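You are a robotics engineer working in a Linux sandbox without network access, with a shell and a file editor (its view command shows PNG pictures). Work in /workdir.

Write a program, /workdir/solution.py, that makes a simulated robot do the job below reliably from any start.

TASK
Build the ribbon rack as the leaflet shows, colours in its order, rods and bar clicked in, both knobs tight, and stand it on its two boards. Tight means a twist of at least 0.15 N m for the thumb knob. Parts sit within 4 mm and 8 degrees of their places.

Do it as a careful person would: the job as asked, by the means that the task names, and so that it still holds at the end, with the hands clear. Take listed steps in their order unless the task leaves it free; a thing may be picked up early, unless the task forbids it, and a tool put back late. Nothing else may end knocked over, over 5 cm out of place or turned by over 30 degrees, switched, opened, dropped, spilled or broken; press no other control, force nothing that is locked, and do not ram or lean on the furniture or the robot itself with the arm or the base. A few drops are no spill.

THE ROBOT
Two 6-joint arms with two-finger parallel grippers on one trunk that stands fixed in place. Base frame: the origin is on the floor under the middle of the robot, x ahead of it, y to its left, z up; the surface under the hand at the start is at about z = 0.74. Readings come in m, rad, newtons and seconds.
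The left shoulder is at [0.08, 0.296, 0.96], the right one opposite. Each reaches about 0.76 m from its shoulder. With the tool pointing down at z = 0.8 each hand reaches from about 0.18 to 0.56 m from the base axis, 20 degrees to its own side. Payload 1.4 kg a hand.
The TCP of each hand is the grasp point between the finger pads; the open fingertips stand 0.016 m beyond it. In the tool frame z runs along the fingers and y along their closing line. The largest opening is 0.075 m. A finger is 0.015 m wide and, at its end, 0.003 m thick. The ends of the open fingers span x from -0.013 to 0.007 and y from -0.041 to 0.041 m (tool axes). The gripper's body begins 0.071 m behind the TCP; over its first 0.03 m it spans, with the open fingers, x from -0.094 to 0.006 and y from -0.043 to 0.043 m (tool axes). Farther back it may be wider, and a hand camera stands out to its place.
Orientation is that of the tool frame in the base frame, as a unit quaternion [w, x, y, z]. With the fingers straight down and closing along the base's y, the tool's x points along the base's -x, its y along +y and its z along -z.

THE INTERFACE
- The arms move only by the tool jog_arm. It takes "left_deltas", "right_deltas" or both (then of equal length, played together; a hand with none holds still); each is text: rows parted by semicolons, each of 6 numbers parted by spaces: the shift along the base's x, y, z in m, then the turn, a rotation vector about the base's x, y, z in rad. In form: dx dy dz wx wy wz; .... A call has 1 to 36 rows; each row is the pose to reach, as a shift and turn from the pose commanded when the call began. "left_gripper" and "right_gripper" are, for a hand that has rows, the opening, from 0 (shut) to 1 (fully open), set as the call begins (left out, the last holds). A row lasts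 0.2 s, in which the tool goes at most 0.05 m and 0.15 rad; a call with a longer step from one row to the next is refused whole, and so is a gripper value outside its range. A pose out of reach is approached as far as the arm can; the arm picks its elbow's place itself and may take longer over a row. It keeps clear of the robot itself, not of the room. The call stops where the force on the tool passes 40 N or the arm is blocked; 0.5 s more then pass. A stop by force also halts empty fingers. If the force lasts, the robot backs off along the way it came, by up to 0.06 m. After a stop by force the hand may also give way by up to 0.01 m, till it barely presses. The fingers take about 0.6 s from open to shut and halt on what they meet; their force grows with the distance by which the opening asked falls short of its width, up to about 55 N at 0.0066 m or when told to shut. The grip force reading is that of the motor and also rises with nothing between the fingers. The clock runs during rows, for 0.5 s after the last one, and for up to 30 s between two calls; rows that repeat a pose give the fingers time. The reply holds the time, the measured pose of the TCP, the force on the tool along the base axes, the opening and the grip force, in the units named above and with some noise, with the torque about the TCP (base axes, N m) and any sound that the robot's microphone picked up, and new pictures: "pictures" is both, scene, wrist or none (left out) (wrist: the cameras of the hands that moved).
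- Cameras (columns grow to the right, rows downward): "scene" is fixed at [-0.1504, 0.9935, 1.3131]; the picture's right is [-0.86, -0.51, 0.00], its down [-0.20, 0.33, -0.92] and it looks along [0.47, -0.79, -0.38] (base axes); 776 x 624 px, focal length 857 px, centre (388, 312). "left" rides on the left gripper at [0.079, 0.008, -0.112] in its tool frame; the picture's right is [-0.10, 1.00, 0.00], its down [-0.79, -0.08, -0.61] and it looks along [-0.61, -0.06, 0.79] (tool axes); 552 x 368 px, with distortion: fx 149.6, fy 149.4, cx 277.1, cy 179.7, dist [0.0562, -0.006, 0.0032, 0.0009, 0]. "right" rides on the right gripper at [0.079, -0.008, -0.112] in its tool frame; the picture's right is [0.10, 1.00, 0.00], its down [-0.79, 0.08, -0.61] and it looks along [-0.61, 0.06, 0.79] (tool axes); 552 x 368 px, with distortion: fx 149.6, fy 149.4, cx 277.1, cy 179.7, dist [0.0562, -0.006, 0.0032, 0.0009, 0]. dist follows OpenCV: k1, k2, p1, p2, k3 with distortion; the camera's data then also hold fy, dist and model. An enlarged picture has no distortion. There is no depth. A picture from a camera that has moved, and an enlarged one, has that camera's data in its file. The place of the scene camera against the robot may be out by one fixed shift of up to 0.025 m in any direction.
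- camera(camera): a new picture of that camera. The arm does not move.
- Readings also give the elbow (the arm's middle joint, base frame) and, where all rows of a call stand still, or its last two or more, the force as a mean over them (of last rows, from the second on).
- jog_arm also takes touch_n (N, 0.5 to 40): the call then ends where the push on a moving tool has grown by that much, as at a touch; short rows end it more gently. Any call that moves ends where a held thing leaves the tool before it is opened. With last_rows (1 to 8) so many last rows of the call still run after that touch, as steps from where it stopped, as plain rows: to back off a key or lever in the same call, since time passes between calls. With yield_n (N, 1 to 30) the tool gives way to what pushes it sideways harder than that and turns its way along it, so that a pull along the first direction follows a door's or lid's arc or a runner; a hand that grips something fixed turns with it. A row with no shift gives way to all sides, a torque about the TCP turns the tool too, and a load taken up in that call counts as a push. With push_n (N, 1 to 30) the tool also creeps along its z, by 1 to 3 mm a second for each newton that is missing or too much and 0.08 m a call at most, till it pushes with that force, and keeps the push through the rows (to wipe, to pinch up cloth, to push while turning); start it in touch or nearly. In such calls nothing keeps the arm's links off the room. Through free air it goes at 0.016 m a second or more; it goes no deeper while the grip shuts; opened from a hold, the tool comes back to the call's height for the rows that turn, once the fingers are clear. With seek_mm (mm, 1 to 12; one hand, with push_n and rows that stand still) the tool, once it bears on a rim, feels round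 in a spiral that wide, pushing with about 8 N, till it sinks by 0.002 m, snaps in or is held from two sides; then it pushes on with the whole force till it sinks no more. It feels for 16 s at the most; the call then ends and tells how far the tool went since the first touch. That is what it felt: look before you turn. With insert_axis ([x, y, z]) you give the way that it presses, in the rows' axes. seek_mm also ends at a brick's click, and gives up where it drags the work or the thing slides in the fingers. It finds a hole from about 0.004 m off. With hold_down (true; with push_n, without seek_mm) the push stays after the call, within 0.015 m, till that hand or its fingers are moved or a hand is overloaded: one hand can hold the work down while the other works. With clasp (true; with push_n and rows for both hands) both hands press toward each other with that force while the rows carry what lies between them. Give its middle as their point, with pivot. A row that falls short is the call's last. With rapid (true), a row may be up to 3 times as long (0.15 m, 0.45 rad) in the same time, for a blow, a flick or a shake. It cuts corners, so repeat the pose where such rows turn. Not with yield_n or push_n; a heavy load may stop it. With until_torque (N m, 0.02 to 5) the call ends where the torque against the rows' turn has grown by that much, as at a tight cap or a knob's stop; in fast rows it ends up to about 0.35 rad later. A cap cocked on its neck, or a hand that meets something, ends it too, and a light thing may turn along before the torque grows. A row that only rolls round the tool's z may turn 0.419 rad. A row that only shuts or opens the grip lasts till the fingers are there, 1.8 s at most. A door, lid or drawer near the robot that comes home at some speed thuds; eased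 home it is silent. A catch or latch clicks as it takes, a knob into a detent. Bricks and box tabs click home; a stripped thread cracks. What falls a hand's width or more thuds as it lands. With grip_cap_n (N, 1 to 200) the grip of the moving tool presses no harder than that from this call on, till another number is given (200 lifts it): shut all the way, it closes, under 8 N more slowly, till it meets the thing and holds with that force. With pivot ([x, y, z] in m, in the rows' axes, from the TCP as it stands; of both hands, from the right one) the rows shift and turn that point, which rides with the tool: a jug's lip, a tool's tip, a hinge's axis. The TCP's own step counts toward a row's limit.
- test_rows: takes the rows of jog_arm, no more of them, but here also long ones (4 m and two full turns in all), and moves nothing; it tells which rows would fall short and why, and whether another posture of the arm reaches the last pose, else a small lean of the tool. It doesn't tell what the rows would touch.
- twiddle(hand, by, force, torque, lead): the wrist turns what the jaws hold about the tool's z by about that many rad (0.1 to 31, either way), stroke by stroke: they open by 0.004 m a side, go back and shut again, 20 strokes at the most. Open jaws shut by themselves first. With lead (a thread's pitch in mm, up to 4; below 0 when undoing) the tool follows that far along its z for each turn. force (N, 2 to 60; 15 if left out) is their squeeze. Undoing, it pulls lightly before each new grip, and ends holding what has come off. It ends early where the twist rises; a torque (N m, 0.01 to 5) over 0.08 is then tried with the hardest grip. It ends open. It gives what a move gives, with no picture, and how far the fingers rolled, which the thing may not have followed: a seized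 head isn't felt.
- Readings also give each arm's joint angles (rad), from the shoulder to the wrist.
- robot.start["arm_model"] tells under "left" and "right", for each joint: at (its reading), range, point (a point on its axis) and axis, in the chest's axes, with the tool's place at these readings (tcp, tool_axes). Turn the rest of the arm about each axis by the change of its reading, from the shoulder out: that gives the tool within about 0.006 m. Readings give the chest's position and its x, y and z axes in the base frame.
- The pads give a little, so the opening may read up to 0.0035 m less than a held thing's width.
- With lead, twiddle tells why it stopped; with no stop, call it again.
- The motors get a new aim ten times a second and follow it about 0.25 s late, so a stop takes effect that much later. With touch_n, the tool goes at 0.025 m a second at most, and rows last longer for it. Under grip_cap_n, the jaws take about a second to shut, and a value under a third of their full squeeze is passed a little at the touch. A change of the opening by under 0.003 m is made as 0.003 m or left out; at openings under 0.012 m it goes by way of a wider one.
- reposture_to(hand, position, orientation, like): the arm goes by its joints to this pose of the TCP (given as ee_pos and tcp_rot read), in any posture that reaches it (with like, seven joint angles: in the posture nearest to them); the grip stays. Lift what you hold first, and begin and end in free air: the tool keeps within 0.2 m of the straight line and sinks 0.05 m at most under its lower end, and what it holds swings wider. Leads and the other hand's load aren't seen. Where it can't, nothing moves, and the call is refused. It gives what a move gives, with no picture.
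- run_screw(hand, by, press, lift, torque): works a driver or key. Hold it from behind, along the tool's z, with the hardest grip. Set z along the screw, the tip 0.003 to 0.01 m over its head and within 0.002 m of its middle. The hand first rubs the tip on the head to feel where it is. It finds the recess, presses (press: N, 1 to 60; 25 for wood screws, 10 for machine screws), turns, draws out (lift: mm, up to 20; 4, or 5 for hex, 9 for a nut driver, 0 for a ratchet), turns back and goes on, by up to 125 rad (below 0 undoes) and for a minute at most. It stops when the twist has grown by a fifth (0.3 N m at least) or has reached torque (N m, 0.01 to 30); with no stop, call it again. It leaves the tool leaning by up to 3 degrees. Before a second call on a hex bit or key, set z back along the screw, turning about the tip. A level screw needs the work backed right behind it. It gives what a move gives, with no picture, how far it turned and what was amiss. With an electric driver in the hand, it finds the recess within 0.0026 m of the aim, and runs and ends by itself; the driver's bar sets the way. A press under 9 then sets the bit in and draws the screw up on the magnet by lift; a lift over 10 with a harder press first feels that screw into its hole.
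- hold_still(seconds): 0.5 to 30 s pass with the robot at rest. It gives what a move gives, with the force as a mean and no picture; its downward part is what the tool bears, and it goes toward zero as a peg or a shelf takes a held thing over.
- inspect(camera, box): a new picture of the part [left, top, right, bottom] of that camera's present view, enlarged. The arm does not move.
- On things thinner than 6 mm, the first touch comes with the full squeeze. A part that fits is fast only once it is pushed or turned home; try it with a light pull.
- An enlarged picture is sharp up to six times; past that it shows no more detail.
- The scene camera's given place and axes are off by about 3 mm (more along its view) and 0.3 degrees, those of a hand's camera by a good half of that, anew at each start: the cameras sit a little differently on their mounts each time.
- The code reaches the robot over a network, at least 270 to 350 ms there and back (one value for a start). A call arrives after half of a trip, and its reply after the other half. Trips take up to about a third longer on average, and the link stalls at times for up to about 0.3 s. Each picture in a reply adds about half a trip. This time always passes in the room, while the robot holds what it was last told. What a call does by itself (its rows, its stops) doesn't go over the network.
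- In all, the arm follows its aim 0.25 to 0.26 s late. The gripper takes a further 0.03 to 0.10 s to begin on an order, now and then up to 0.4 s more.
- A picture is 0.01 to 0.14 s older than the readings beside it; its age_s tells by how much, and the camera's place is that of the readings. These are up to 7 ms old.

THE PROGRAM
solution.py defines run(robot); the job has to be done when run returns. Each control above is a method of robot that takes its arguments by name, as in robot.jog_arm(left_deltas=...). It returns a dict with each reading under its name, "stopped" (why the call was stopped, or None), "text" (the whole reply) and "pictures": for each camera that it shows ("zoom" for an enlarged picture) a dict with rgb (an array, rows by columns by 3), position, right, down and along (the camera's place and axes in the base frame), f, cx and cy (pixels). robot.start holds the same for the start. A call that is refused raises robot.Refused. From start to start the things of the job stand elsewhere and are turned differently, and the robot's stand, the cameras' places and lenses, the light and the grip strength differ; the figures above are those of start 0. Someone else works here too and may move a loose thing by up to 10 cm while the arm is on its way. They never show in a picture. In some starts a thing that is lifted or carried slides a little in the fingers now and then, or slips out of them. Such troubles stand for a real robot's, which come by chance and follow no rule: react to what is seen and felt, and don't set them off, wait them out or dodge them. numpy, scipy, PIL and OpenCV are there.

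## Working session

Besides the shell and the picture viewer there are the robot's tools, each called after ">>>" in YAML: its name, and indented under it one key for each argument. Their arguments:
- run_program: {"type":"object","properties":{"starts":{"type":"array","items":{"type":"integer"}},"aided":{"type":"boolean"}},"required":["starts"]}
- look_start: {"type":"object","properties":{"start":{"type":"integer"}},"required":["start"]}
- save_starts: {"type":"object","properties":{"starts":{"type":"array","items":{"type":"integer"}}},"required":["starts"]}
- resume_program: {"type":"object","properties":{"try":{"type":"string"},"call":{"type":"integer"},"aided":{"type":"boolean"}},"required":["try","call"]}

Start 0 reads:
time: 0.0
left_ee_pos: [0.3481, 0.2412, 0.9888]
left_tcp_rot: [0.001, -0.001, 1.0, 0.002]
left_wrist_force: [-0.1, -0.5, -0.3]
left_torque: [0.0, 0.01, -0.02]
left_gripper_width: 0.075
left_gripper_force: 0.0
left_joint angles: [0.176, 0.25, 0.0, 1.51, 1.382, 1.574, 0.178]
left_elbow: [0.1439, 0.2851, 1.216]
right_ee_pos: [0.2906, -0.4237, 0.9589]
right_tcp_rot: [0.001, 0.001, 1.0, -0.005]
right_wrist_force: [0.3, -0.5, 0.1]
right_torque: [-0.01, 0.01, 0.0]
right_gripper_width: 0.075
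right_gripper_force: 0.1
right_joint angles: [-0.419, 0.108, 0.0, 1.794, 1.234, 1.58, -0.417]
right_elbow: [0.105, -0.3199, 1.2222]
chest position: [0.0, 0.0001, 0.9599]
chest axes: [[1.0, 0.0004, 0.0], [-0.0004, 1.0, 0.0], [0.0, 0.0, 1.0]]
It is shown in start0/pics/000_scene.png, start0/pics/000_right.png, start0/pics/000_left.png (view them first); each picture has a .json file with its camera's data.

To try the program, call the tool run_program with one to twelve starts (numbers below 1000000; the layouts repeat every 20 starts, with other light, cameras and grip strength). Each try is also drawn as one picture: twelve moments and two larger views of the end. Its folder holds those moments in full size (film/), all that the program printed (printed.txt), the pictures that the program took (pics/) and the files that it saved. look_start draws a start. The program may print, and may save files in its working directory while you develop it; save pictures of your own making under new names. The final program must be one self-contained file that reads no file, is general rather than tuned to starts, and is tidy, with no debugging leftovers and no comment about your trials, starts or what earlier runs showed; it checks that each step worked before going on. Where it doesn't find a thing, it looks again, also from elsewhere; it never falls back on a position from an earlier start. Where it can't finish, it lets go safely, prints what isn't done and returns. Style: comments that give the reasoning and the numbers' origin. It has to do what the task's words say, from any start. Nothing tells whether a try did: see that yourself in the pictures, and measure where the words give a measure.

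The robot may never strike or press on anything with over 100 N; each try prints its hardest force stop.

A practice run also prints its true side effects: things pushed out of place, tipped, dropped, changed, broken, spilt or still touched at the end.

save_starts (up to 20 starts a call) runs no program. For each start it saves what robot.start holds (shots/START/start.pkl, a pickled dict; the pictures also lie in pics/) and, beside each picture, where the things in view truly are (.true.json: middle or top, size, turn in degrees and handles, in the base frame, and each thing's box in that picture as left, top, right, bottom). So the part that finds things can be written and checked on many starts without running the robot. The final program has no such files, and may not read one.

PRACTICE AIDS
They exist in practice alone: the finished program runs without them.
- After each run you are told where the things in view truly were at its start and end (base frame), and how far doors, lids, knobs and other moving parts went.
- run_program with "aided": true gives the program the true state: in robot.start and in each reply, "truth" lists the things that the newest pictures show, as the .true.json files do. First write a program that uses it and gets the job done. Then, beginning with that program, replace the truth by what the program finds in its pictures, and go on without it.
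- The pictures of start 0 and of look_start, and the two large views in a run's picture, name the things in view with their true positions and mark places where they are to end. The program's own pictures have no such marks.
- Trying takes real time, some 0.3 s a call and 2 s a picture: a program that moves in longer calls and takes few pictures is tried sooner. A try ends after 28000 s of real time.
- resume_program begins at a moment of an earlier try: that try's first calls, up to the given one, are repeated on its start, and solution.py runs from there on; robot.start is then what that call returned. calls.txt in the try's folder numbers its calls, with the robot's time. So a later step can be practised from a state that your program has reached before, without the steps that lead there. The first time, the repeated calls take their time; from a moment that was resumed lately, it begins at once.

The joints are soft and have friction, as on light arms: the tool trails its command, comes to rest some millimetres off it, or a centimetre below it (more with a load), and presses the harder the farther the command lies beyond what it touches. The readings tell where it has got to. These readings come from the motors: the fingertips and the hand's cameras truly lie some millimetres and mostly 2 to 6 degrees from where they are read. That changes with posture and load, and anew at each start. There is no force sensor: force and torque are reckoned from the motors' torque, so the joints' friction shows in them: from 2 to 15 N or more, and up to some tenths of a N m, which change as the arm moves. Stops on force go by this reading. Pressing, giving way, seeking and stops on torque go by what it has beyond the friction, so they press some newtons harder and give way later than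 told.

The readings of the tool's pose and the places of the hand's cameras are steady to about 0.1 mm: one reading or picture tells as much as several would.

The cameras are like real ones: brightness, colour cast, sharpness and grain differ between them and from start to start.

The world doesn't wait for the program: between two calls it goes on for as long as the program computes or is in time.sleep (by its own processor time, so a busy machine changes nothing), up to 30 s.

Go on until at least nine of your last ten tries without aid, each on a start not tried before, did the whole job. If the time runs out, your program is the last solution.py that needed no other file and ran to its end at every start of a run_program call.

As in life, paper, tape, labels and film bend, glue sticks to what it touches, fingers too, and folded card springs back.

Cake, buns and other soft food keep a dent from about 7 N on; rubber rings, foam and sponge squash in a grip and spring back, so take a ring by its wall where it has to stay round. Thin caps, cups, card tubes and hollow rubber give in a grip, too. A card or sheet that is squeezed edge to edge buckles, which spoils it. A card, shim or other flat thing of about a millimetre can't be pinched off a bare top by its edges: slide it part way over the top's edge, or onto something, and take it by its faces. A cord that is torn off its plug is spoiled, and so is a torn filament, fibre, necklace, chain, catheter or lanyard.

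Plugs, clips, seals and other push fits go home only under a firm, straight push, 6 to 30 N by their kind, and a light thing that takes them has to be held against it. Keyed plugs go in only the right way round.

```bash
cd /workdir; ls -laR . | head -60; cat start0/pics/*.json
```

```text
.:
total 16
drwxr-xr-x  4 agent agent 4096 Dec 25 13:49 .
drwxr-xr-x 22 root  root  4096 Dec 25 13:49 ..
drwxr-xr-x  2 agent agent 4096 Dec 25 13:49 pics
drwxr-xr-x  3 agent agent 4096 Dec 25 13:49 start0

./pics:
total 8
drwxr-xr-x 2 agent agent 4096 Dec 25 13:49 .
drwxr-xr-x 4 agent agent 4096 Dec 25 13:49 ..

./start0:
total 12
drwxr-xr-x 3 agent agent 4096 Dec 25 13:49 .
drwxr-xr-x 4 agent agent 4096 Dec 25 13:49 ..
drwxr-xr-x 2 agent agent 4096 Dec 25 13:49 pics

./start0/pics:
total 1240
drwxr-xr-x 2 agent agent   4096 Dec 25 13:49 .
drwxr-xr-x 3 agent agent   4096 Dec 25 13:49 ..
-rw-r--r-- 1 agent agent    274 Jan  1  1970 000_left.json
-rw-r--r-- 1 agent agent 325103 Jan  1  1970 000_left.png
-rw-r--r-- 1 agent agent    277 Jan  1  1970 000_right.json
-rw-r--r-- 1 agent agent 266148 Jan  1  1970 000_right.png
-rw-r--r-- 1 agent agent    200 Jan  1  1970 000_scene.json
-rw-r--r-- 1 agent agent 653594 Jan  1  1970 000_scene.png
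{"position": [0.269, 0.2485, 1.1009], "right": [0.0974, 0.9953, 0.0026], "down": [0.7857, -0.0785, 0.6137], "along": [0.611, -0.0577, -0.7896], "f": 149.6, "cx": 277.1, "cy": 179.7, "fy": 149.4, "dist": [0.0562, -0.006, 0.0032, 0.0009, 0], "model": "radial", "age_s": 0.097}{"position": [0.2112, -0.4304, 1.0708], "right": [-0.0942, 0.9955, -0.0104], "down": [0.7862, 0.0807, 0.6128], "along": [0.6109, 0.0495, -0.7902], "f": 149.6, "cx": 277.1, "cy": 179.7, "fy": 149.4, "dist": [0.0562, -0.006, 0.0032, 0.0009, 0], "model": "radial", "age_s": 0.103}{"position": [-0.1504, 0.9935, 1.3131], "right": [-0.8605, -0.5094, 0.0], "down": [-0.1959, 0.3309, -0.9231], "along": [0.4703, -0.7944, -0.3845], "f": 857.2, "cx": 388.0, "cy": 312.0, "age_s": 0.113}
```

View /workdir/start0/pics/000_scene.png

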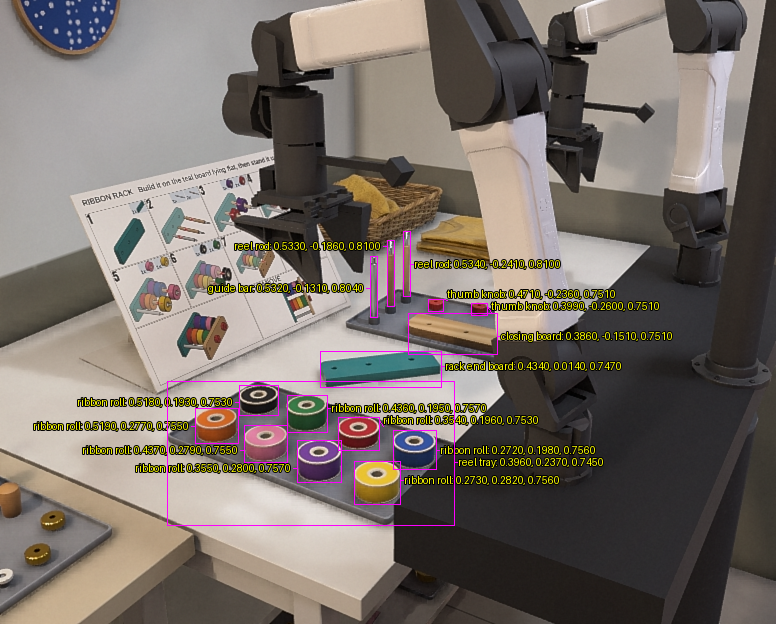

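View /workdir/start0/pics/000_right.png

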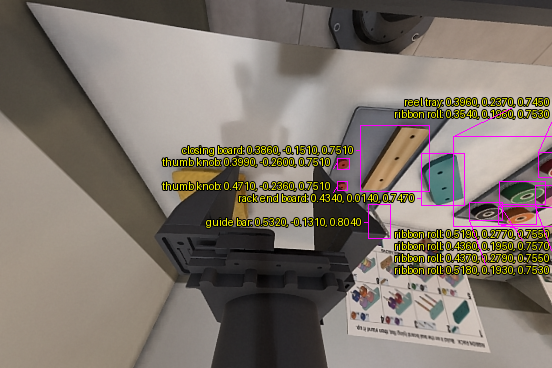

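View /workdir/start0/pics/000_left.png

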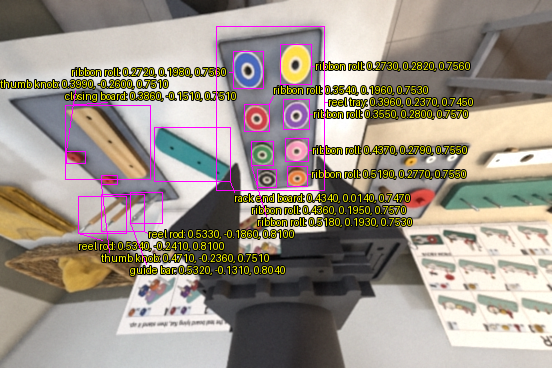

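>>> save_starts:
  starts: [0,1,2,3,4,5,6,7,8,9,10,11,12,13,14,15,16,17,18,19]

```text
shots/0: start.pkl, pics/000_scene.true.json, pics/000_right.true.json, pics/000_left.true.json
shots/1: start.pkl, pics/000_scene.true.json, pics/000_right.true.json, pics/000_left.true.json
shots/2: start.pkl, pics/000_scene.true.json, pics/000_right.true.json, pics/000_left.true.json
shots/3: start.pkl, pics/000_scene.true.json, pics/000_right.true.json, pics/000_left.true.json
shots/4: start.pkl, pics/000_scene.true.json, pics/000_right.true.json, pics/000_left.true.json
shots/5: start.pkl, pics/000_scene.true.json, pics/000_right.true.json, pics/000_left.true.json
shots/6: start.pkl, pics/000_scene.true.json, pics/000_right.true.json, pics/000_left.true.json
shots/7: start.pkl, pics/000_scene.true.json, pics/000_right.true.json, pics/000_left.true.json
shots/8: start.pkl, pics/000_scene.true.json, pics/000_right.true.json, pics/000_left.true.json
shots/9: start.pkl, pics/000_scene.true.json, pics/000_right.true.json, pics/000_left.true.json
shots/10: start.pkl, pics/000_scene.true.json, pics/000_right.true.json, pics/000_left.true.json
shots/11: start.pkl, pics/000_scene.true.json, pics/000_right.true.json, pics/000_left.true.json
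shots/12: start.pkl, pics/000_scene.true.json, pics/000_right.true.json, pics/000_left.true.json
shots/13: start.pkl, pics/000_scene.true.json, pics/000_right.true.json, pics/000_left.true.json
shots/14: start.pkl, pics/000_scene.true.json, pics/000_right.true.json, pics/000_left.true.json
shots/15: start.pkl, pics/000_scene.true.json, pics/000_right.true.json, pics/000_left.true.json
shots/16: start.pkl, pics/000_scene.true.json, pics/000_right.true.json, pics/000_left.true.json
shots/17: start.pkl, pics/000_scene.true.json, pics/000_right.true.json, pics/000_left.true.json
shots/18: start.pkl, pics/000_scene.true.json, pics/000_right.true.json, pics/000_left.true.json
shots/19: start.pkl, pics/000_scene.true.json, pics/000_right.true.json, pics/000_left.true.json
```

```bash
cd /workdir; nproc; free -g; python3 -c "import numpy, scipy, cv2, PIL; print(numpy.__version__, scipy.__version__, cv2.__version__, PIL.__version__)"; python3 --version; pip list 2>/dev/null
```

```text
2
               total        used        free      shared  buff/cache   available
Mem:               3           0           3           0           0           3
Swap:              0           0           0
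2.3.5 1.16.1 4.12.0 12.3.0
Python 3.13.15
```

```bash
cd /workdir; ls -la shots/0 shots/0/pics; cat shots/0/pics/000_scene.true.json | python3 -m json.tool --compact | head -c 6000; echo; python3 - <<'E'
import pickle
d=pickle.load(open('shots/0/start.pkl','rb'))
for k,v in d.items():
    if k=='pictures':
        for c,p in v.items(): print(c,{a:(b if a!='rgb' else b.shape) for a,b in p.items()})
    else: print(k,':',v)
E
```

```text
shots/0:
total 2628
drwxr-xr-x  3 agent agent    4096 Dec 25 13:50 .
drwxr-xr-x 22 agent agent    4096 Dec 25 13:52 ..
drwxr-xr-x  2 agent agent    4096 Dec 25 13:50 pics
-rw-r--r--  1 agent agent 2676402 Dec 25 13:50 start.pkl

shots/0/pics:
total 1224
drwxr-xr-x 2 agent agent   4096 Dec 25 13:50 .
drwxr-xr-x 3 agent agent   4096 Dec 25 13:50 ..
-rw-r--r-- 1 agent agent    274 Jan  1  1970 000_left.json
-rw-r--r-- 1 agent agent 305394 Jan  1  1970 000_left.png
-rw-r--r-- 1 agent agent   2773 Jan  1  1970 000_left.true.json
-rw-r--r-- 1 agent agent    277 Jan  1  1970 000_right.json
-rw-r--r-- 1 agent agent 256380 Jan  1  1970 000_right.png
-rw-r--r-- 1 agent agent   2638 Jan  1  1970 000_right.true.json
-rw-r--r-- 1 agent agent    200 Jan  1  1970 000_scene.json
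-rw-r--r-- 1 agent agent 654204 Jan  1  1970 000_scene.png
-rw-r--r-- 1 agent agent   2783 Jan  1  1970 000_scene.true.json
{"time_s":0.0,"things":[{"name":"rack end board","centre":[0.434,0.014,0.747],"size":[0.058,0.172,0.014],"yaw":135.0,"tilt":0,"foot_top_z":[0.74,0.754],"box":[320,351,441,387]},{"name":"closing board","centre":[0.386,-0.151,0.751],"size":[0.058,0.172,0.014],"yaw":-89.0,"tilt":0,"foot_top_z":[0.744,0.758],"box":[408,313,497,354]},{"name":"ribbon roll","centre":[0.354,0.196,0.753],"size":[0.052,0.052,0.018],"yaw":-91.0,"tilt":0,"foot_top_z":[0.744,0.762],"box":[338,417,379,450]},{"name":"ribbon roll","centre":[0.519,0.277,0.755],"size":[0.052,0.052,0.022],"yaw":-91.0,"tilt":0,"foot_top_z":[0.744,0.766],"box":[195,408,238,443]},{"name":"ribbon roll","centre":[0.273,0.282,0.756],"size":[0.052,0.052,0.024],"yaw":-91.0,"tilt":0,"foot_top_z":[0.744,0.768],"box":[354,461,400,504]},{"name":"ribbon roll","centre":[0.436,0.195,0.757],"size":[0.052,0.052,0.026],"yaw":-91.0,"tilt":0,"foot_top_z":[0.744,0.77],"box":[287,395,327,432]},{"name":"ribbon roll","centre":[0.355,0.28,0.757],"size":[0.052,0.052,0.026],"yaw":-91.0,"tilt":0,"foot_top_z":[0.744,0.77],"box":[297,440,341,482]},{"name":"ribbon roll","centre":[0.272,0.198,0.756],"size":[0.052,0.052,0.024],"yaw":-91.0,"tilt":0,"foot_top_z":[0.744,0.768],"box":[393,430,436,469]},{"name":"ribbon roll","centre":[0.437,0.279,0.755],"size":[0.052,0.052,0.022],"yaw":-91.0,"tilt":0,"foot_top_z":[0.744,0.766],"box":[244,425,287,462]},{"name":"ribbon roll","centre":[0.518,0.193,0.753],"size":[0.052,0.052,0.018],"yaw":-91.0,"tilt":0,"foot_top_z":[0.744,0.762],"box":[239,385,278,415]},{"name":"reel rod","centre":[0.533,-0.186,0.81],"size":[0.012,0.012,0.129],"yaw":-89.0,"tilt":0,"foot_top_z":[0.746,0.875],"box":[387,240,394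,306]},{"name":"thumb knob","centre":[0.399,-0.26,0.751],"size":[0.026,0.025,0.015],"yaw":70.0,"tilt":0,"foot_top_z":[0.744,0.759],"box":[471,303,487,315]},{"name":"reel rod","centre":[0.534,-0.241,0.81],"size":[0.012,0.012,0.129],"yaw":-89.0,"tilt":0,"foot_top_z":[0.746,0.875],"box":[403,231,410,296]},{"name":"thumb knob","centre":[0.471,-0.236,0.751],"size":[0.026,0.025,0.015],"yaw":37.0,"tilt":0,"foot_top_z":[0.744,0.759],"box":[428,299,443,311]},{"name":"guide bar","centre":[0.532,-0.131,0.804],"size":[0.011,0.011,0.116],"yaw":-89.0,"tilt":0,"foot_top_z":[0.746,0.862],"box":[370,256,377,317]},{"name":"reel tray","centre":[0.396,0.237,0.745],"size":[0.18,0.335,0.011],"yaw":-91.0,"tilt":0,"foot_top_z":[0.74,0.751],"box":[167,381,454,525]}]}

stopped : None
text : time: 0.0
left_ee_pos: [0.3481, 0.2412, 0.9888]
left_tcp_rot: [0.001, -0.001, 1.0, 0.002]
left_wrist_force: [-0.1, -0.5, -0.3]
left_torque: [0.0, 0.01, -0.02]
left_gripper_width: 0.075
left_gripper_force: 0.0
left_joint angles: [0.176, 0.25, 0.0, 1.51, 1.382, 1.574, 0.178]
left_elbow: [0.1439, 0.2851, 1.216]
right_ee_pos: [0.2906, -0.4237, 0.9589]
right_tcp_rot: [0.001, 0.001, 1.0, -0.005]
right_wrist_force: [0.3, -0.5, 0.1]
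right_torque: [-0.01, 0.01, 0.0]
right_gripper_width: 0.075
right_gripper_force: 0.1
right_joint angles: [-0.419, 0.108, 0.0, 1.794, 1.234, 1.58, -0.417]
right_elbow: [0.105, -0.3199, 1.2222]
chest position: [0.0, 0.0001, 0.9599]
chest axes: [[1.0, 0.0004, 0.0], [-0.0004, 1.0, 0.0], [0.0, 0.0, 1.0]]
time : 0.0
left_ee_pos : [0.3481, 0.2412, 0.9888]
left_tcp_rot : [0.001, -0.001, 1.0, 0.002]
left_wrist_force : [-0.1, -0.5, -0.3]
left_torque : [0.0, 0.01, -0.02]
left_gripper_width : 0.075
left_gripper_force : 0.0
left_joint angles : [0.176, 0.25, 0.0, 1.51, 1.382, 1.574, 0.178]
left_elbow : [0.1439, 0.2851, 1.216]
right_ee_pos : [0.2906, -0.4237, 0.9589]
right_tcp_rot : [0.001, 0.001, 1.0, -0.005]
right_wrist_force : [0.3, -0.5, 0.1]
right_torque : [-0.01, 0.01, 0.0]
right_gripper_width : 0.075
right_gripper_force : 0.1
right_joint angles : [-0.419, 0.108, 0.0, 1.794, 1.234, 1.58, -0.417]
right_elbow : [0.105, -0.3199, 1.2222]
chest position : [0.0, 0.0001, 0.9599]
chest axes : [[1.0, 0.0004, 0.0], [-0.0004, 1.0, 0.0], [0.0, 0.0, 1.0]]
scene {'position': array([-0.1504,  0.9935,  1.3131]), 'right': array([-0.8605, -0.5094,  0.    ]), 'down': array([-0.1959,  0.3309, -0.9231]), 'along': array([ 0.4703, -0.7944, -0.3845]), 'f': 857.2, 'cx': 388.0, 'cy': 312.0, 'age_s': 0.113, 'rgb': (624, 776, 3)}
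right {'position': array([ 0.2112, -0.4304,  1.0708]), 'right': array([-0.0942,  0.9955, -0.0104]), 'down': array([0.7862, 0.0807, 0.6128]), 'along': array([ 0.6109,  0.0495, -0.7902]), 'f': 149.6, 'cx': 277.1, 'cy': 179.7, 'fy': 149.4, 'dist': array([ 0.0562, -0.006 ,  0.0032,  0.0009,  0.    ]), 'model': 'radial', 'age_s': 0.103, 'rgb': (368, 552, 3)}
left {'position': array([0.269 , 0.2485, 1.1009]), 'right': array([0.0974, 0.9953, 0.0026]), 'down': array([ 0.7857, -0.0785,  0.6137]), 'along': array([ 0.611 , -0.0577, -0.7896]), 'f': 149.6, 'cx': 277.1, 'cy': 179.7, 'fy': 149.4, 'dist': array([ 0.0562, -0.006 ,  0.0032,  0.0009,  0.    ]), 'model': 'radial', 'age_s': 0.097, 'rgb': (368, 552, 3)}
arm_model : {'left': {'at': [0.17715, 0.24958, 0.0, 1.50901, 1.38213, 1.57411, 0.17837], 'range': [[-2.58309, 3.01942], [-1.53589, 2.05949], [0.0, 0.0], [0.03491, 3.05433], [-1.53589, 1.53589], [0.03491, 3.10669], [-2.05949, 2.05949]], 'point': [[0.06, 0.3, -0.0409], [0.0797, 0.2965, 0.0], [0.0797, 0.2965, 0.0], [0.1439, 0.285, 0.2558], [0.3918, 0.2406, 0.269], [0.4308, 0.2336, 0.1951], [0.3919, 0.2407, 0.1597]], 'axis': [[0.0, 0.0, -1.0], [0.1762, 0.9844, 0.0], [0.0, 0.0, 0.0], [0.1762, 0.9844, 0.0], [0.1762, 0.9844, 0.0], [0.9844, -0.1762, 0.0009], [-0.0014, -0.0031, 1.0]], 'slides': [False, False, False, False, False, False, False], 'tcp': [0.3481, 0.241, 0.0287], 'tool_axes': [[-1.0, -0.0013, -0.0014], [-0.0013, 1.0, 0.0031], [0.0014, 0.0031, -1.0]]}, 'right': {'at': [-0.41958, 0.10908, 0.0, 1.79402, 1.23377, 1.579, -0.41731], 'range': [[-2.58309, 3.01942], [-1.53589, 2.05949], [0.0, 0.0], [0.03491, 3.05433], [-1.53589, 1.53589], [0.03491, 3.10669], [-2.05949, 2.05949]], 'point': [[0.06, -0.3, -0.0409], [0.0783, -0.3081, 0.0], [0.0783, -0.3081, 0.0], [0.1045, -0.3198, 0.2624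], [0.3339, -0.4221, 0.2392], [0.3703, -0.4384, 0.1654], [0.3343, -0.4226, 0.1299]], 'axis': [[0.0, 0.0, 1.0], [0.4073, 0.9133, 0.0], [0.0, 0.0, 0.0], [0.4073, 0.9133, 0.0], [0.4073, 0.9133, 0.0], [-0.9133, 0.4073, -0.0048], [0.0011, -0.0094, -1.0]], 'slides': [False, False, False, False, False, False, False], 'tcp': [0.2904, -0.4238, -0.0011], 'tool_axes': [[-1.0, 0.0021, -0.0011], [0.0021, 1.0, -0.0094], [0.0011, -0.0094, -1.0]]}}
```

```bash
cd /workdir; mkdir -p w; python3 - <<'E'
from PIL import Image
for part in range(2):
  for half in range(2):
    ids=list(range(part*10+half*5, part*10+half*5+5))
ims=[Image.open(f'shots/{i}/pics/000_scene.png') for i in range(20)]
for k in range(5):
    W=Image.new('RGB',(776*2,624*2))
    for j in range(4):
        W.paste(ims[k*4+j],((j%2)*776,(j//2)*624))
    W.save(f'w/sc{k}.png')
E
python3 - <<'E'
import json,pickle
for i in range(20):
    T={}
    for c in ('scene','left','right'):
        for t in json.load(open(f'/workdir/shots/{i}/pics/000_{c}.true.json'))['things']:
            T[(t['name'],tuple(t['centre']))]=t
    d=pickle.load(open(f'/workdir/shots/{i}/start.pkl','rb'))
    print('==',i,d['left_ee_pos'],d['right_ee_pos'],d['pictures']['scene']['position'],d['chest position'])
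    n=0
    for k,t in sorted(T.items()):
        if t['name']=='ribbon roll': n+=1; continue
        print('   ',t['name'],t['centre'],t['size'],t['yaw'],t['foot_top_z'])
    print('    rolls',n,[t['size'][2] for t in T.values() if t['name']=='ribbon roll'])
E
```

```text
== 0 [0.3481, 0.2412, 0.9888] [0.2906, -0.4237, 0.9589] [-0.1504  0.9935  1.3131] [0.0, 0.0001, 0.9599]
    closing board [0.386, -0.151, 0.751] [0.058, 0.172, 0.014] -89.0 [0.744, 0.758]
    guide bar [0.532, -0.131, 0.804] [0.011, 0.011, 0.116] -89.0 [0.746, 0.862]
    rack end board [0.434, 0.014, 0.747] [0.058, 0.172, 0.014] 135.0 [0.74, 0.754]
    reel rod [0.533, -0.186, 0.81] [0.012, 0.012, 0.129] -89.0 [0.746, 0.875]
    reel rod [0.534, -0.241, 0.81] [0.012, 0.012, 0.129] -89.0 [0.746, 0.875]
    reel tray [0.396, 0.237, 0.745] [0.18, 0.335, 0.011] -91.0 [0.74, 0.751]
    thumb knob [0.399, -0.26, 0.751] [0.026, 0.025, 0.015] 70.0 [0.744, 0.759]
    thumb knob [0.471, -0.236, 0.751] [0.026, 0.025, 0.015] 37.0 [0.744, 0.759]
    rolls 8 [0.018, 0.022, 0.024, 0.026, 0.026, 0.024, 0.022, 0.018]
== 1 [0.3055, 0.1324, 1.0053] [0.3549, -0.1727, 0.9585] [-0.1811  0.8624  1.1942] [0.0, 0.0002, 0.96]
    closing board [0.375, -0.253, 0.751] [0.058, 0.172, 0.014] -92.0 [0.744, 0.758]
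    guide bar [0.522, -0.24, 0.804] [0.011, 0.011, 0.116] -92.0 [0.746, 0.862]
    rack end board [0.475, -0.083, 0.747] [0.058, 0.172, 0.014] 115.0 [0.74, 0.754]
    reel rod [0.518, -0.35, 0.81] [0.012, 0.012, 0.129] -92.0 [0.746, 0.875]
    reel rod [0.52, -0.295, 0.81] [0.012, 0.012, 0.129] -92.0 [0.746, 0.875]
    rod tray [0.408, -0.291, 0.749] [0.18, 0.3, 0.018] -92.0 [0.74, 0.758]
    thumb knob [0.464, -0.338, 0.751] [0.026, 0.025, 0.015] 87.0 [0.744, 0.759]
    thumb knob [0.501, -0.438, 0.747] [0.026, 0.025, 0.015] -62.0 [0.74, 0.755]
    rolls 8 [0.018, 0.022, 0.024, 0.026, 0.026, 0.024, 0.022, 0.018]
== 2 [0.3283, 0.2194, 0.9592] [0.2802, -0.4417, 0.9581] [0.1846 0.7012 1.0503] [-0.0001, -0.0, 0.9602]
    closing board [0.397, -0.19, 0.751] [0.058, 0.172, 0.014] -90.0 [0.744, 0.758]
    guide bar [0.543, -0.172, 0.804] [0.011, 0.011, 0.116] -90.0 [0.746, 0.862]
    rack end board [0.512, 0.006, 0.747] [0.058, 0.172, 0.014] -83.0 [0.74, 0.754]
    reel rod [0.543, -0.282, 0.81] [0.012, 0.012, 0.129] -90.0 [0.746, 0.875]
    reel rod [0.543, -0.227, 0.81] [0.012, 0.012, 0.129] -90.0 [0.746, 0.875]
    reel tray [0.433, 0.192, 0.745] [0.18, 0.335, 0.011] -91.0 [0.74, 0.751]
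    thumb knob [0.347, -0.383, 0.747] [0.026, 0.025, 0.015] 63.0 [0.74, 0.755]
    thumb knob [0.476, -0.271, 0.751] [0.026, 0.025, 0.015] 93.0 [0.744, 0.759]
    rolls 8 [0.018, 0.022, 0.024, 0.026, 0.026, 0.024, 0.022, 0.018]
== 3 [0.3398, 0.3098, 0.9585] [0.3043, -0.3915, 0.9609] [0.097  0.8038 1.106 ] [0.0, -0.0001, 0.9599]
    closing board [0.361, -0.098, 0.751] [0.058, 0.172, 0.014] -90.0 [0.744, 0.758]
    guide bar [0.507, -0.08, 0.804] [0.011, 0.011, 0.116] -90.0 [0.746, 0.862]
    rack end board [0.451, 0.091, 0.747] [0.058, 0.172, 0.014] 31.0 [0.74, 0.754]
    reel rod [0.506, -0.19, 0.81] [0.012, 0.012, 0.129] -90.0 [0.746, 0.875]
    reel rod [0.506, -0.135, 0.81] [0.012, 0.012, 0.129] -90.0 [0.746, 0.875]
    reel tray [0.399, 0.295, 0.745] [0.18, 0.335, 0.011] -87.0 [0.74, 0.751]
    thumb knob [0.331, -0.195, 0.751] [0.026, 0.025, 0.015] 126.0 [0.744, 0.759]
    thumb knob [0.457, -0.189, 0.751] [0.026, 0.025, 0.015] -172.0 [0.744, 0.759]
    rolls 8 [0.018, 0.022, 0.024, 0.026, 0.026, 0.024, 0.022, 0.018]
== 4 [0.3344, 0.2683, 0.9591] [0.2896, -0.4222, 0.9811] [0.125  0.7835 1.0524] [0.0001, -0.0, 0.9599]
    closing board [0.364, -0.123, 0.751] [0.058, 0.172, 0.014] -96.0 [0.744, 0.758]
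    guide bar [0.511, -0.12, 0.804] [0.011, 0.011, 0.116] -96.0 [0.746, 0.862]
    rack end board [0.466, 0.024, 0.747] [0.058, 0.172, 0.014] -104.0 [0.74, 0.754]
    reel rod [0.5, -0.229, 0.81] [0.012, 0.012, 0.129] -96.0 [0.746, 0.875]
    reel rod [0.506, -0.175, 0.81] [0.012, 0.012, 0.129] -96.0 [0.746, 0.875]
    reel tray [0.385, 0.224, 0.745] [0.18, 0.335, 0.011] -87.0 [0.74, 0.751]
    thumb knob [0.358, -0.264, 0.747] [0.026, 0.025, 0.015] 175.0 [0.74, 0.755]
    thumb knob [0.551, -0.317, 0.747] [0.026, 0.025, 0.015] -179.0 [0.74, 0.755]
    rolls 8 [0.018, 0.022, 0.024, 0.026, 0.026, 0.024, 0.022, 0.018]
== 5 [0.3053, 0.1347, 0.9591] [0.2545, -0.4721, 0.9588] [-0.1905  1.256   1.4852] [-0.0001, -0.0, 0.96]
    closing board [0.308, -0.26, 0.751] [0.058, 0.172, 0.014] -87.0 [0.744, 0.758]
    guide bar [0.453, -0.234, 0.804] [0.011, 0.011, 0.116] -87.0 [0.746, 0.862]
    rack end board [0.422, -0.087, 0.747] [0.058, 0.172, 0.014] -11.0 [0.74, 0.754]
    reel rod [0.456, -0.289, 0.81] [0.012, 0.012, 0.129] -87.0 [0.746, 0.875]
    reel rod [0.459, -0.344, 0.81] [0.012, 0.012, 0.129] -87.0 [0.746, 0.875]
    reel tray [0.341, 0.123, 0.745] [0.18, 0.335, 0.011] -93.0 [0.74, 0.751]
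    thumb knob [0.306, -0.444, 0.747] [0.026, 0.025, 0.015] 31.0 [0.74, 0.755]
    thumb knob [0.5, -0.433, 0.747] [0.026, 0.025, 0.015] -170.0 [0.74, 0.755]
    rolls 8 [0.018, 0.022, 0.024, 0.026, 0.026, 0.024, 0.022, 0.018]
== 6 [0.3048, 0.2511, 0.959] [0.27, -0.0415, 0.9583] [0.1203 0.7464 1.1283] [0.0001, 0.0, 0.96]
    closing board [0.288, -0.175, 0.751] [0.058, 0.172, 0.014] -90.0 [0.744, 0.758]
    guide bar [0.434, -0.157, 0.804] [0.011, 0.011, 0.116] -90.0 [0.746, 0.862]
    rack end board [0.327, -0.006, 0.747] [0.058, 0.172, 0.014] -139.0 [0.74, 0.754]
    reel rod [0.434, -0.267, 0.81] [0.012, 0.012, 0.129] -90.0 [0.746, 0.875]
    reel rod [0.434, -0.212, 0.81] [0.012, 0.012, 0.129] -90.0 [0.746, 0.875]
    reel tray [0.34, 0.227, 0.745] [0.18, 0.335, 0.011] -85.0 [0.74, 0.751]
    thumb knob [0.256, -0.36, 0.747] [0.026, 0.025, 0.015] -178.0 [0.74, 0.755]
    thumb knob [0.361, -0.25, 0.751] [0.026, 0.025, 0.015] 59.0 [0.744, 0.759]
    rolls 8 [0.018, 0.022, 0.024, 0.026, 0.026, 0.024, 0.022, 0.018]
== 7 [0.3071, 0.2487, 0.9593] [0.2903, -0.4147, 0.9563] [-0.0178  0.723   1.0408] [-0.0001, 0.0, 0.9601]
    closing board [0.335, -0.158, 0.751] [0.058, 0.172, 0.014] -93.0 [0.744, 0.758]
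    guide bar [0.482, -0.147, 0.804] [0.011, 0.011, 0.116] -93.0 [0.746, 0.862]
    rack end board [0.41, 0.03, 0.747] [0.058, 0.172, 0.014] 171.0 [0.74, 0.754]
    reel rod [0.477, -0.257, 0.81] [0.012, 0.012, 0.129] -93.0 [0.746, 0.875]
    reel rod [0.48, -0.202, 0.81] [0.012, 0.012, 0.129] -93.0 [0.746, 0.875]
    reel tray [0.334, 0.233, 0.745] [0.18, 0.335, 0.011] -88.0 [0.74, 0.751]
    thumb knob [0.297, -0.339, 0.747] [0.026, 0.025, 0.015] -79.0 [0.74, 0.755]
    thumb knob [0.361, -0.332, 0.747] [0.026, 0.025, 0.015] -68.0 [0.74, 0.755]
    rolls 8 [0.018, 0.022, 0.024, 0.026, 0.026, 0.024, 0.022, 0.018]
== 8 [0.3099, 0.2457, 1.0192] [0.2876, -0.4221, 0.9559] [0.0424 0.7044 1.1609] [0.0003, -0.0, 0.9599]
    closing board [0.38, -0.126, 0.751] [0.058, 0.172, 0.014] -99.0 [0.744, 0.758]
    guide bar [0.527, -0.132, 0.804] [0.011, 0.011, 0.116] -99.0 [0.746, 0.862]
    rack end board [0.405, 0.016, 0.747] [0.058, 0.172, 0.014] -105.0 [0.74, 0.754]
    reel rod [0.509, -0.241, 0.81] [0.012, 0.012, 0.129] -99.0 [0.746, 0.875]
    reel rod [0.518, -0.186, 0.81] [0.012, 0.012, 0.129] -99.0 [0.746, 0.875]
    reel tray [0.395, 0.231, 0.745] [0.18, 0.335, 0.011] -94.0 [0.74, 0.751]
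    thumb knob [0.281, -0.351, 0.747] [0.026, 0.025, 0.015] -138.0 [0.74, 0.755]
    thumb knob [0.406, -0.242, 0.751] [0.026, 0.025, 0.015] 146.0 [0.744, 0.759]
    rolls 8 [0.018, 0.022, 0.024, 0.026, 0.026, 0.024, 0.022, 0.018]
== 9 [0.2947, 0.1582, 1.0053] [0.3554, -0.17, 0.9584] [0.0359 0.6399 1.2397] [-0.0001, 0.0001, 0.9599]
    closing board [0.29, -0.206, 0.751] [0.058, 0.172, 0.014] -88.0 [0.744, 0.758]
    guide bar [0.435, -0.183, 0.804] [0.011, 0.011, 0.116] -88.0 [0.746, 0.862]
    rack end board [0.344, -0.082, 0.747] [0.058, 0.172, 0.014] 95.0 [0.74, 0.754]
    reel rod [0.437, -0.238, 0.81] [0.012, 0.012, 0.129] -88.0 [0.746, 0.875]
    reel rod [0.439, -0.293, 0.81] [0.012, 0.012, 0.129] -88.0 [0.746, 0.875]
    rod tray [0.325, -0.242, 0.749] [0.18, 0.3, 0.018] -88.0 [0.74, 0.758]
    thumb knob [0.352, -0.377, 0.747] [0.026, 0.025, 0.015] -24.0 [0.74, 0.755]
    thumb knob [0.516, -0.335, 0.747] [0.026, 0.025, 0.015] 115.0 [0.74, 0.755]
    rolls 8 [0.018, 0.022, 0.024, 0.026, 0.026, 0.024, 0.022, 0.018]
== 10 [0.334, 0.2077, 0.9587] [0.3232, -0.0866, 0.9588] [0.0582 1.0658 1.1087] [-0.0001, -0.0002, 0.96]
    closing board [0.308, -0.187, 0.751] [0.058, 0.172, 0.014] -90.0 [0.744, 0.758]
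    guide bar [0.454, -0.17, 0.804] [0.011, 0.011, 0.116] -90.0 [0.746, 0.862]
    rack end board [0.296, -0.036, 0.747] [0.058, 0.172, 0.014] -49.0 [0.74, 0.754]
    reel rod [0.454, -0.28, 0.81] [0.012, 0.012, 0.129] -90.0 [0.746, 0.875]
    reel rod [0.454, -0.225, 0.81] [0.012, 0.012, 0.129] -90.0 [0.746, 0.875]
    reel tray [0.353, 0.163, 0.745] [0.18, 0.335, 0.011] -87.0 [0.74, 0.751]
    thumb knob [0.238, -0.28, 0.751] [0.026, 0.025, 0.015] -61.0 [0.744, 0.759]
    thumb knob [0.36, -0.405, 0.747] [0.026, 0.025, 0.015] -65.0 [0.74, 0.755]
    rolls 8 [0.018, 0.022, 0.024, 0.026, 0.026, 0.024, 0.022, 0.018]
== 11 [0.3208, 0.0953, 0.9591] [0.2536, -0.097, 1.0117] [ 0.0833 -0.7029  1.4799] [-0.0, -0.0001, 0.9599]
    closing board [0.311, -0.268, 0.751] [0.058, 0.172, 0.014] -90.0 [0.744, 0.758]
    guide bar [0.457, -0.25, 0.804] [0.011, 0.011, 0.116] -90.0 [0.746, 0.862]
    rack end board [0.294, -0.083, 0.747] [0.058, 0.172, 0.014] -38.0 [0.74, 0.754]
    reel rod [0.457, -0.36, 0.81] [0.012, 0.012, 0.129] -90.0 [0.746, 0.875]
    reel rod [0.457, -0.305, 0.81] [0.012, 0.012, 0.129] -90.0 [0.746, 0.875]
    reel tray [0.351, 0.126, 0.745] [0.18, 0.335, 0.011] -87.0 [0.74, 0.751]
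    thumb knob [0.234, -0.45, 0.747] [0.026, 0.025, 0.015] 58.0 [0.74, 0.755]
    thumb knob [0.319, -0.436, 0.747] [0.026, 0.025, 0.015] 54.0 [0.74, 0.755]
    rolls 8 [0.018, 0.022, 0.024, 0.026, 0.026, 0.024, 0.022, 0.018]
== 12 [0.2932, 0.161, 0.9794] [0.3008, -0.1435, 1.0228] [-0.1569  0.9097  1.2176] [-0.0, 0.0001, 0.96]
    closing board [0.351, -0.218, 0.751] [0.058, 0.172, 0.014] -94.0 [0.744, 0.758]
    guide bar [0.498, -0.21, 0.804] [0.011, 0.011, 0.116] -94.0 [0.746, 0.862]
    rack end board [0.38, -0.046, 0.747] [0.058, 0.172, 0.014] 108.0 [0.74, 0.754]
    reel rod [0.491, -0.32, 0.81] [0.012, 0.012, 0.129] -94.0 [0.746, 0.875]
    reel rod [0.495, -0.265, 0.81] [0.012, 0.012, 0.129] -94.0 [0.746, 0.875]
    reel tray [0.387, 0.157, 0.745] [0.18, 0.335, 0.011] -92.0 [0.74, 0.751]
    thumb knob [0.412, -0.464, 0.747] [0.026, 0.025, 0.015] -131.0 [0.74, 0.755]
    thumb knob [0.543, -0.44, 0.747] [0.026, 0.025, 0.015] 160.0 [0.74, 0.755]
    rolls 8 [0.018, 0.022, 0.024, 0.026, 0.026, 0.024, 0.022, 0.018]
== 13 [0.2484, 0.4776, 0.9583] [0.273, -0.4477, 0.9573] [0.1366 0.5557 1.6165] [0.0, -0.0001, 0.96]
    closing board [0.333, -0.197, 0.751] [0.058, 0.172, 0.014] -89.0 [0.744, 0.758]
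    guide bar [0.479, -0.177, 0.804] [0.011, 0.011, 0.116] -89.0 [0.746, 0.862]
    rack end board [0.484, -0.035, 0.747] [0.058, 0.172, 0.014] 158.0 [0.74, 0.754]
    reel rod [0.48, -0.232, 0.81] [0.012, 0.012, 0.129] -89.0 [0.746, 0.875]
    reel rod [0.481, -0.287, 0.81] [0.012, 0.012, 0.129] -89.0 [0.746, 0.875]
    rod tray [0.368, -0.234, 0.749] [0.18, 0.3, 0.018] -89.0 [0.74, 0.758]
    thumb knob [0.436, -0.414, 0.747] [0.026, 0.025, 0.015] 35.0 [0.74, 0.755]
    thumb knob [0.533, -0.364, 0.747] [0.026, 0.025, 0.015] -107.0 [0.74, 0.755]
    rolls 8 [0.018, 0.022, 0.024, 0.026, 0.026, 0.024, 0.022, 0.018]
== 14 [0.3149, 0.2407, 0.9928] [0.2855, -0.4302, 0.9575] [-0.1559  0.9776  1.2765] [0.0, 0.0001, 0.9599]
    closing board [0.307, -0.209, 0.751] [0.058, 0.172, 0.014] -88.0 [0.744, 0.758]
    guide bar [0.452, -0.187, 0.804] [0.011, 0.011, 0.116] -88.0 [0.746, 0.862]
    rack end board [0.343, 0.007, 0.747] [0.058, 0.172, 0.014] -67.0 [0.74, 0.754]
    reel rod [0.454, -0.242, 0.81] [0.012, 0.012, 0.129] -88.0 [0.746, 0.875]
    reel rod [0.455, -0.297, 0.81] [0.012, 0.012, 0.129] -88.0 [0.746, 0.875]
    reel tray [0.352, 0.211, 0.745] [0.18, 0.335, 0.011] -90.0 [0.74, 0.751]
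    thumb knob [0.289, -0.419, 0.747] [0.026, 0.025, 0.015] -146.0 [0.74, 0.755]
    thumb knob [0.514, -0.342, 0.747] [0.026, 0.025, 0.015] -72.0 [0.74, 0.755]
    rolls 8 [0.018, 0.022, 0.024, 0.026, 0.026, 0.024, 0.022, 0.018]
== 15 [0.3019, 0.254, 1.0136] [0.2905, -0.4218, 0.9557] [0.1496 0.7826 1.1292] [0.0, -0.0, 0.9601]
    closing board [0.348, -0.168, 0.751] [0.058, 0.172, 0.014] -88.0 [0.744, 0.758]
    guide bar [0.493, -0.144, 0.804] [0.011, 0.011, 0.116] -88.0 [0.746, 0.862]
    rack end board [0.404, -0.039, 0.747] [0.058, 0.172, 0.014] 79.0 [0.74, 0.754]
    reel rod [0.495, -0.199, 0.81] [0.012, 0.012, 0.129] -88.0 [0.746, 0.875]
    reel rod [0.497, -0.254, 0.81] [0.012, 0.012, 0.129] -88.0 [0.746, 0.875]
    reel tray [0.391, 0.269, 0.745] [0.18, 0.335, 0.011] -83.0 [0.74, 0.751]
    thumb knob [0.321, -0.24, 0.751] [0.026, 0.025, 0.015] -129.0 [0.744, 0.759]
    thumb knob [0.358, -0.369, 0.747] [0.026, 0.025, 0.015] 111.0 [0.74, 0.755]
    rolls 8 [0.018, 0.022, 0.024, 0.026, 0.026, 0.024, 0.022, 0.018]
== 16 [0.3062, 0.2478, 0.9933] [0.2954, -0.4088, 0.9558] [-1.0000e-04  6.9560e-01  1.1848e+00] [0.0002, -0.0002, 0.9599]
    closing board [0.316, -0.154, 0.751] [0.058, 0.172, 0.014] -92.0 [0.744, 0.758]
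    guide bar [0.463, -0.141, 0.804] [0.011, 0.011, 0.116] -92.0 [0.746, 0.862]
    rack end board [0.356, 0.019, 0.747] [0.058, 0.172, 0.014] 142.0 [0.74, 0.754]
    reel rod [0.459, -0.251, 0.81] [0.012, 0.012, 0.129] -92.0 [0.746, 0.875]
    reel rod [0.461, -0.196, 0.81] [0.012, 0.012, 0.129] -92.0 [0.746, 0.875]
    reel tray [0.349, 0.259, 0.745] [0.18, 0.335, 0.011] -89.0 [0.74, 0.751]
    thumb knob [0.235, -0.332, 0.747] [0.026, 0.025, 0.015] -113.0 [0.74, 0.755]
    thumb knob [0.25, -0.247, 0.751] [0.026, 0.025, 0.015] -73.0 [0.744, 0.759]
    rolls 8 [0.018, 0.022, 0.024, 0.026, 0.026, 0.024, 0.022, 0.018]
== 17 [0.2969, 0.1519, 1.0249] [0.2821, -0.4308, 0.9556] [0.0086 0.6883 1.0928] [-0.0001, -0.0001, 0.9599]
    closing board [0.361, -0.218, 0.751] [0.058, 0.172, 0.014] -90.0 [0.744, 0.758]
    guide bar [0.507, -0.2, 0.804] [0.011, 0.011, 0.116] -90.0 [0.746, 0.862]
    rack end board [0.42, 0.005, 0.747] [0.058, 0.172, 0.014] -1.0 [0.74, 0.754]
    reel rod [0.507, -0.31, 0.81] [0.012, 0.012, 0.129] -90.0 [0.746, 0.875]
    reel rod [0.507, -0.255, 0.81] [0.012, 0.012, 0.129] -90.0 [0.746, 0.875]
    rod tray [0.395, -0.255, 0.749] [0.18, 0.3, 0.018] -90.0 [0.74, 0.758]
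    thumb knob [0.314, -0.276, 0.751] [0.026, 0.025, 0.015] -29.0 [0.744, 0.759]
    thumb knob [0.489, -0.392, 0.747] [0.026, 0.025, 0.015] -138.0 [0.74, 0.755]
    rolls 8 [0.018, 0.022, 0.024, 0.026, 0.026, 0.024, 0.022, 0.018]
== 18 [0.2862, 0.172, 1.0184] [0.276, -0.4425, 1.0011] [-0.0417  0.5807  1.1292] [0.0001, 0.0001, 0.9599]
    closing board [0.385, -0.213, 0.751] [0.058, 0.172, 0.014] -86.0 [0.744, 0.758]
    guide bar [0.53, -0.186, 0.804] [0.011, 0.011, 0.116] -86.0 [0.746, 0.862]
    rack end board [0.548, -0.035, 0.747] [0.058, 0.172, 0.014] -139.0 [0.74, 0.754]
    reel rod [0.533, -0.241, 0.81] [0.012, 0.012, 0.129] -86.0 [0.746, 0.875]
    reel rod [0.537, -0.296, 0.81] [0.012, 0.012, 0.129] -86.0 [0.746, 0.875]
    reel tray [0.444, 0.198, 0.745] [0.18, 0.335, 0.011] -84.0 [0.74, 0.751]
    thumb knob [0.396, -0.269, 0.751] [0.026, 0.025, 0.015] -94.0 [0.744, 0.759]
    thumb knob [0.408, -0.319, 0.751] [0.026, 0.025, 0.015] 17.0 [0.744, 0.759]
    rolls 8 [0.018, 0.022, 0.024, 0.026, 0.026, 0.024, 0.022, 0.018]
== 19 [0.3692, 0.2063, 0.9592] [0.2836, -0.4314, 0.9819] [4.0000e-04 1.0754e+00 1.0998e+00] [-0.0001, -0.0, 0.96]
    closing board [0.312, -0.179, 0.751] [0.058, 0.172, 0.014] -93.0 [0.744, 0.758]
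    guide bar [0.459, -0.169, 0.804] [0.011, 0.011, 0.116] -93.0 [0.746, 0.862]
    rack end board [0.391, -0.009, 0.747] [0.058, 0.172, 0.014] 35.0 [0.74, 0.754]
    reel rod [0.453, -0.279, 0.81] [0.012, 0.012, 0.129] -93.0 [0.746, 0.875]
    reel rod [0.456, -0.224, 0.81] [0.012, 0.012, 0.129] -93.0 [0.746, 0.875]
    reel tray [0.348, 0.211, 0.745] [0.18, 0.335, 0.011] -91.0 [0.74, 0.751]
    thumb knob [0.237, -0.412, 0.747] [0.026, 0.025, 0.015] -69.0 [0.74, 0.755]
    thumb knob [0.316, -0.369, 0.747] [0.026, 0.025, 0.015] 11.0 [0.74, 0.755]
    rolls 8 [0.018, 0.022, 0.024, 0.026, 0.026, 0.024, 0.022, 0.018]
```

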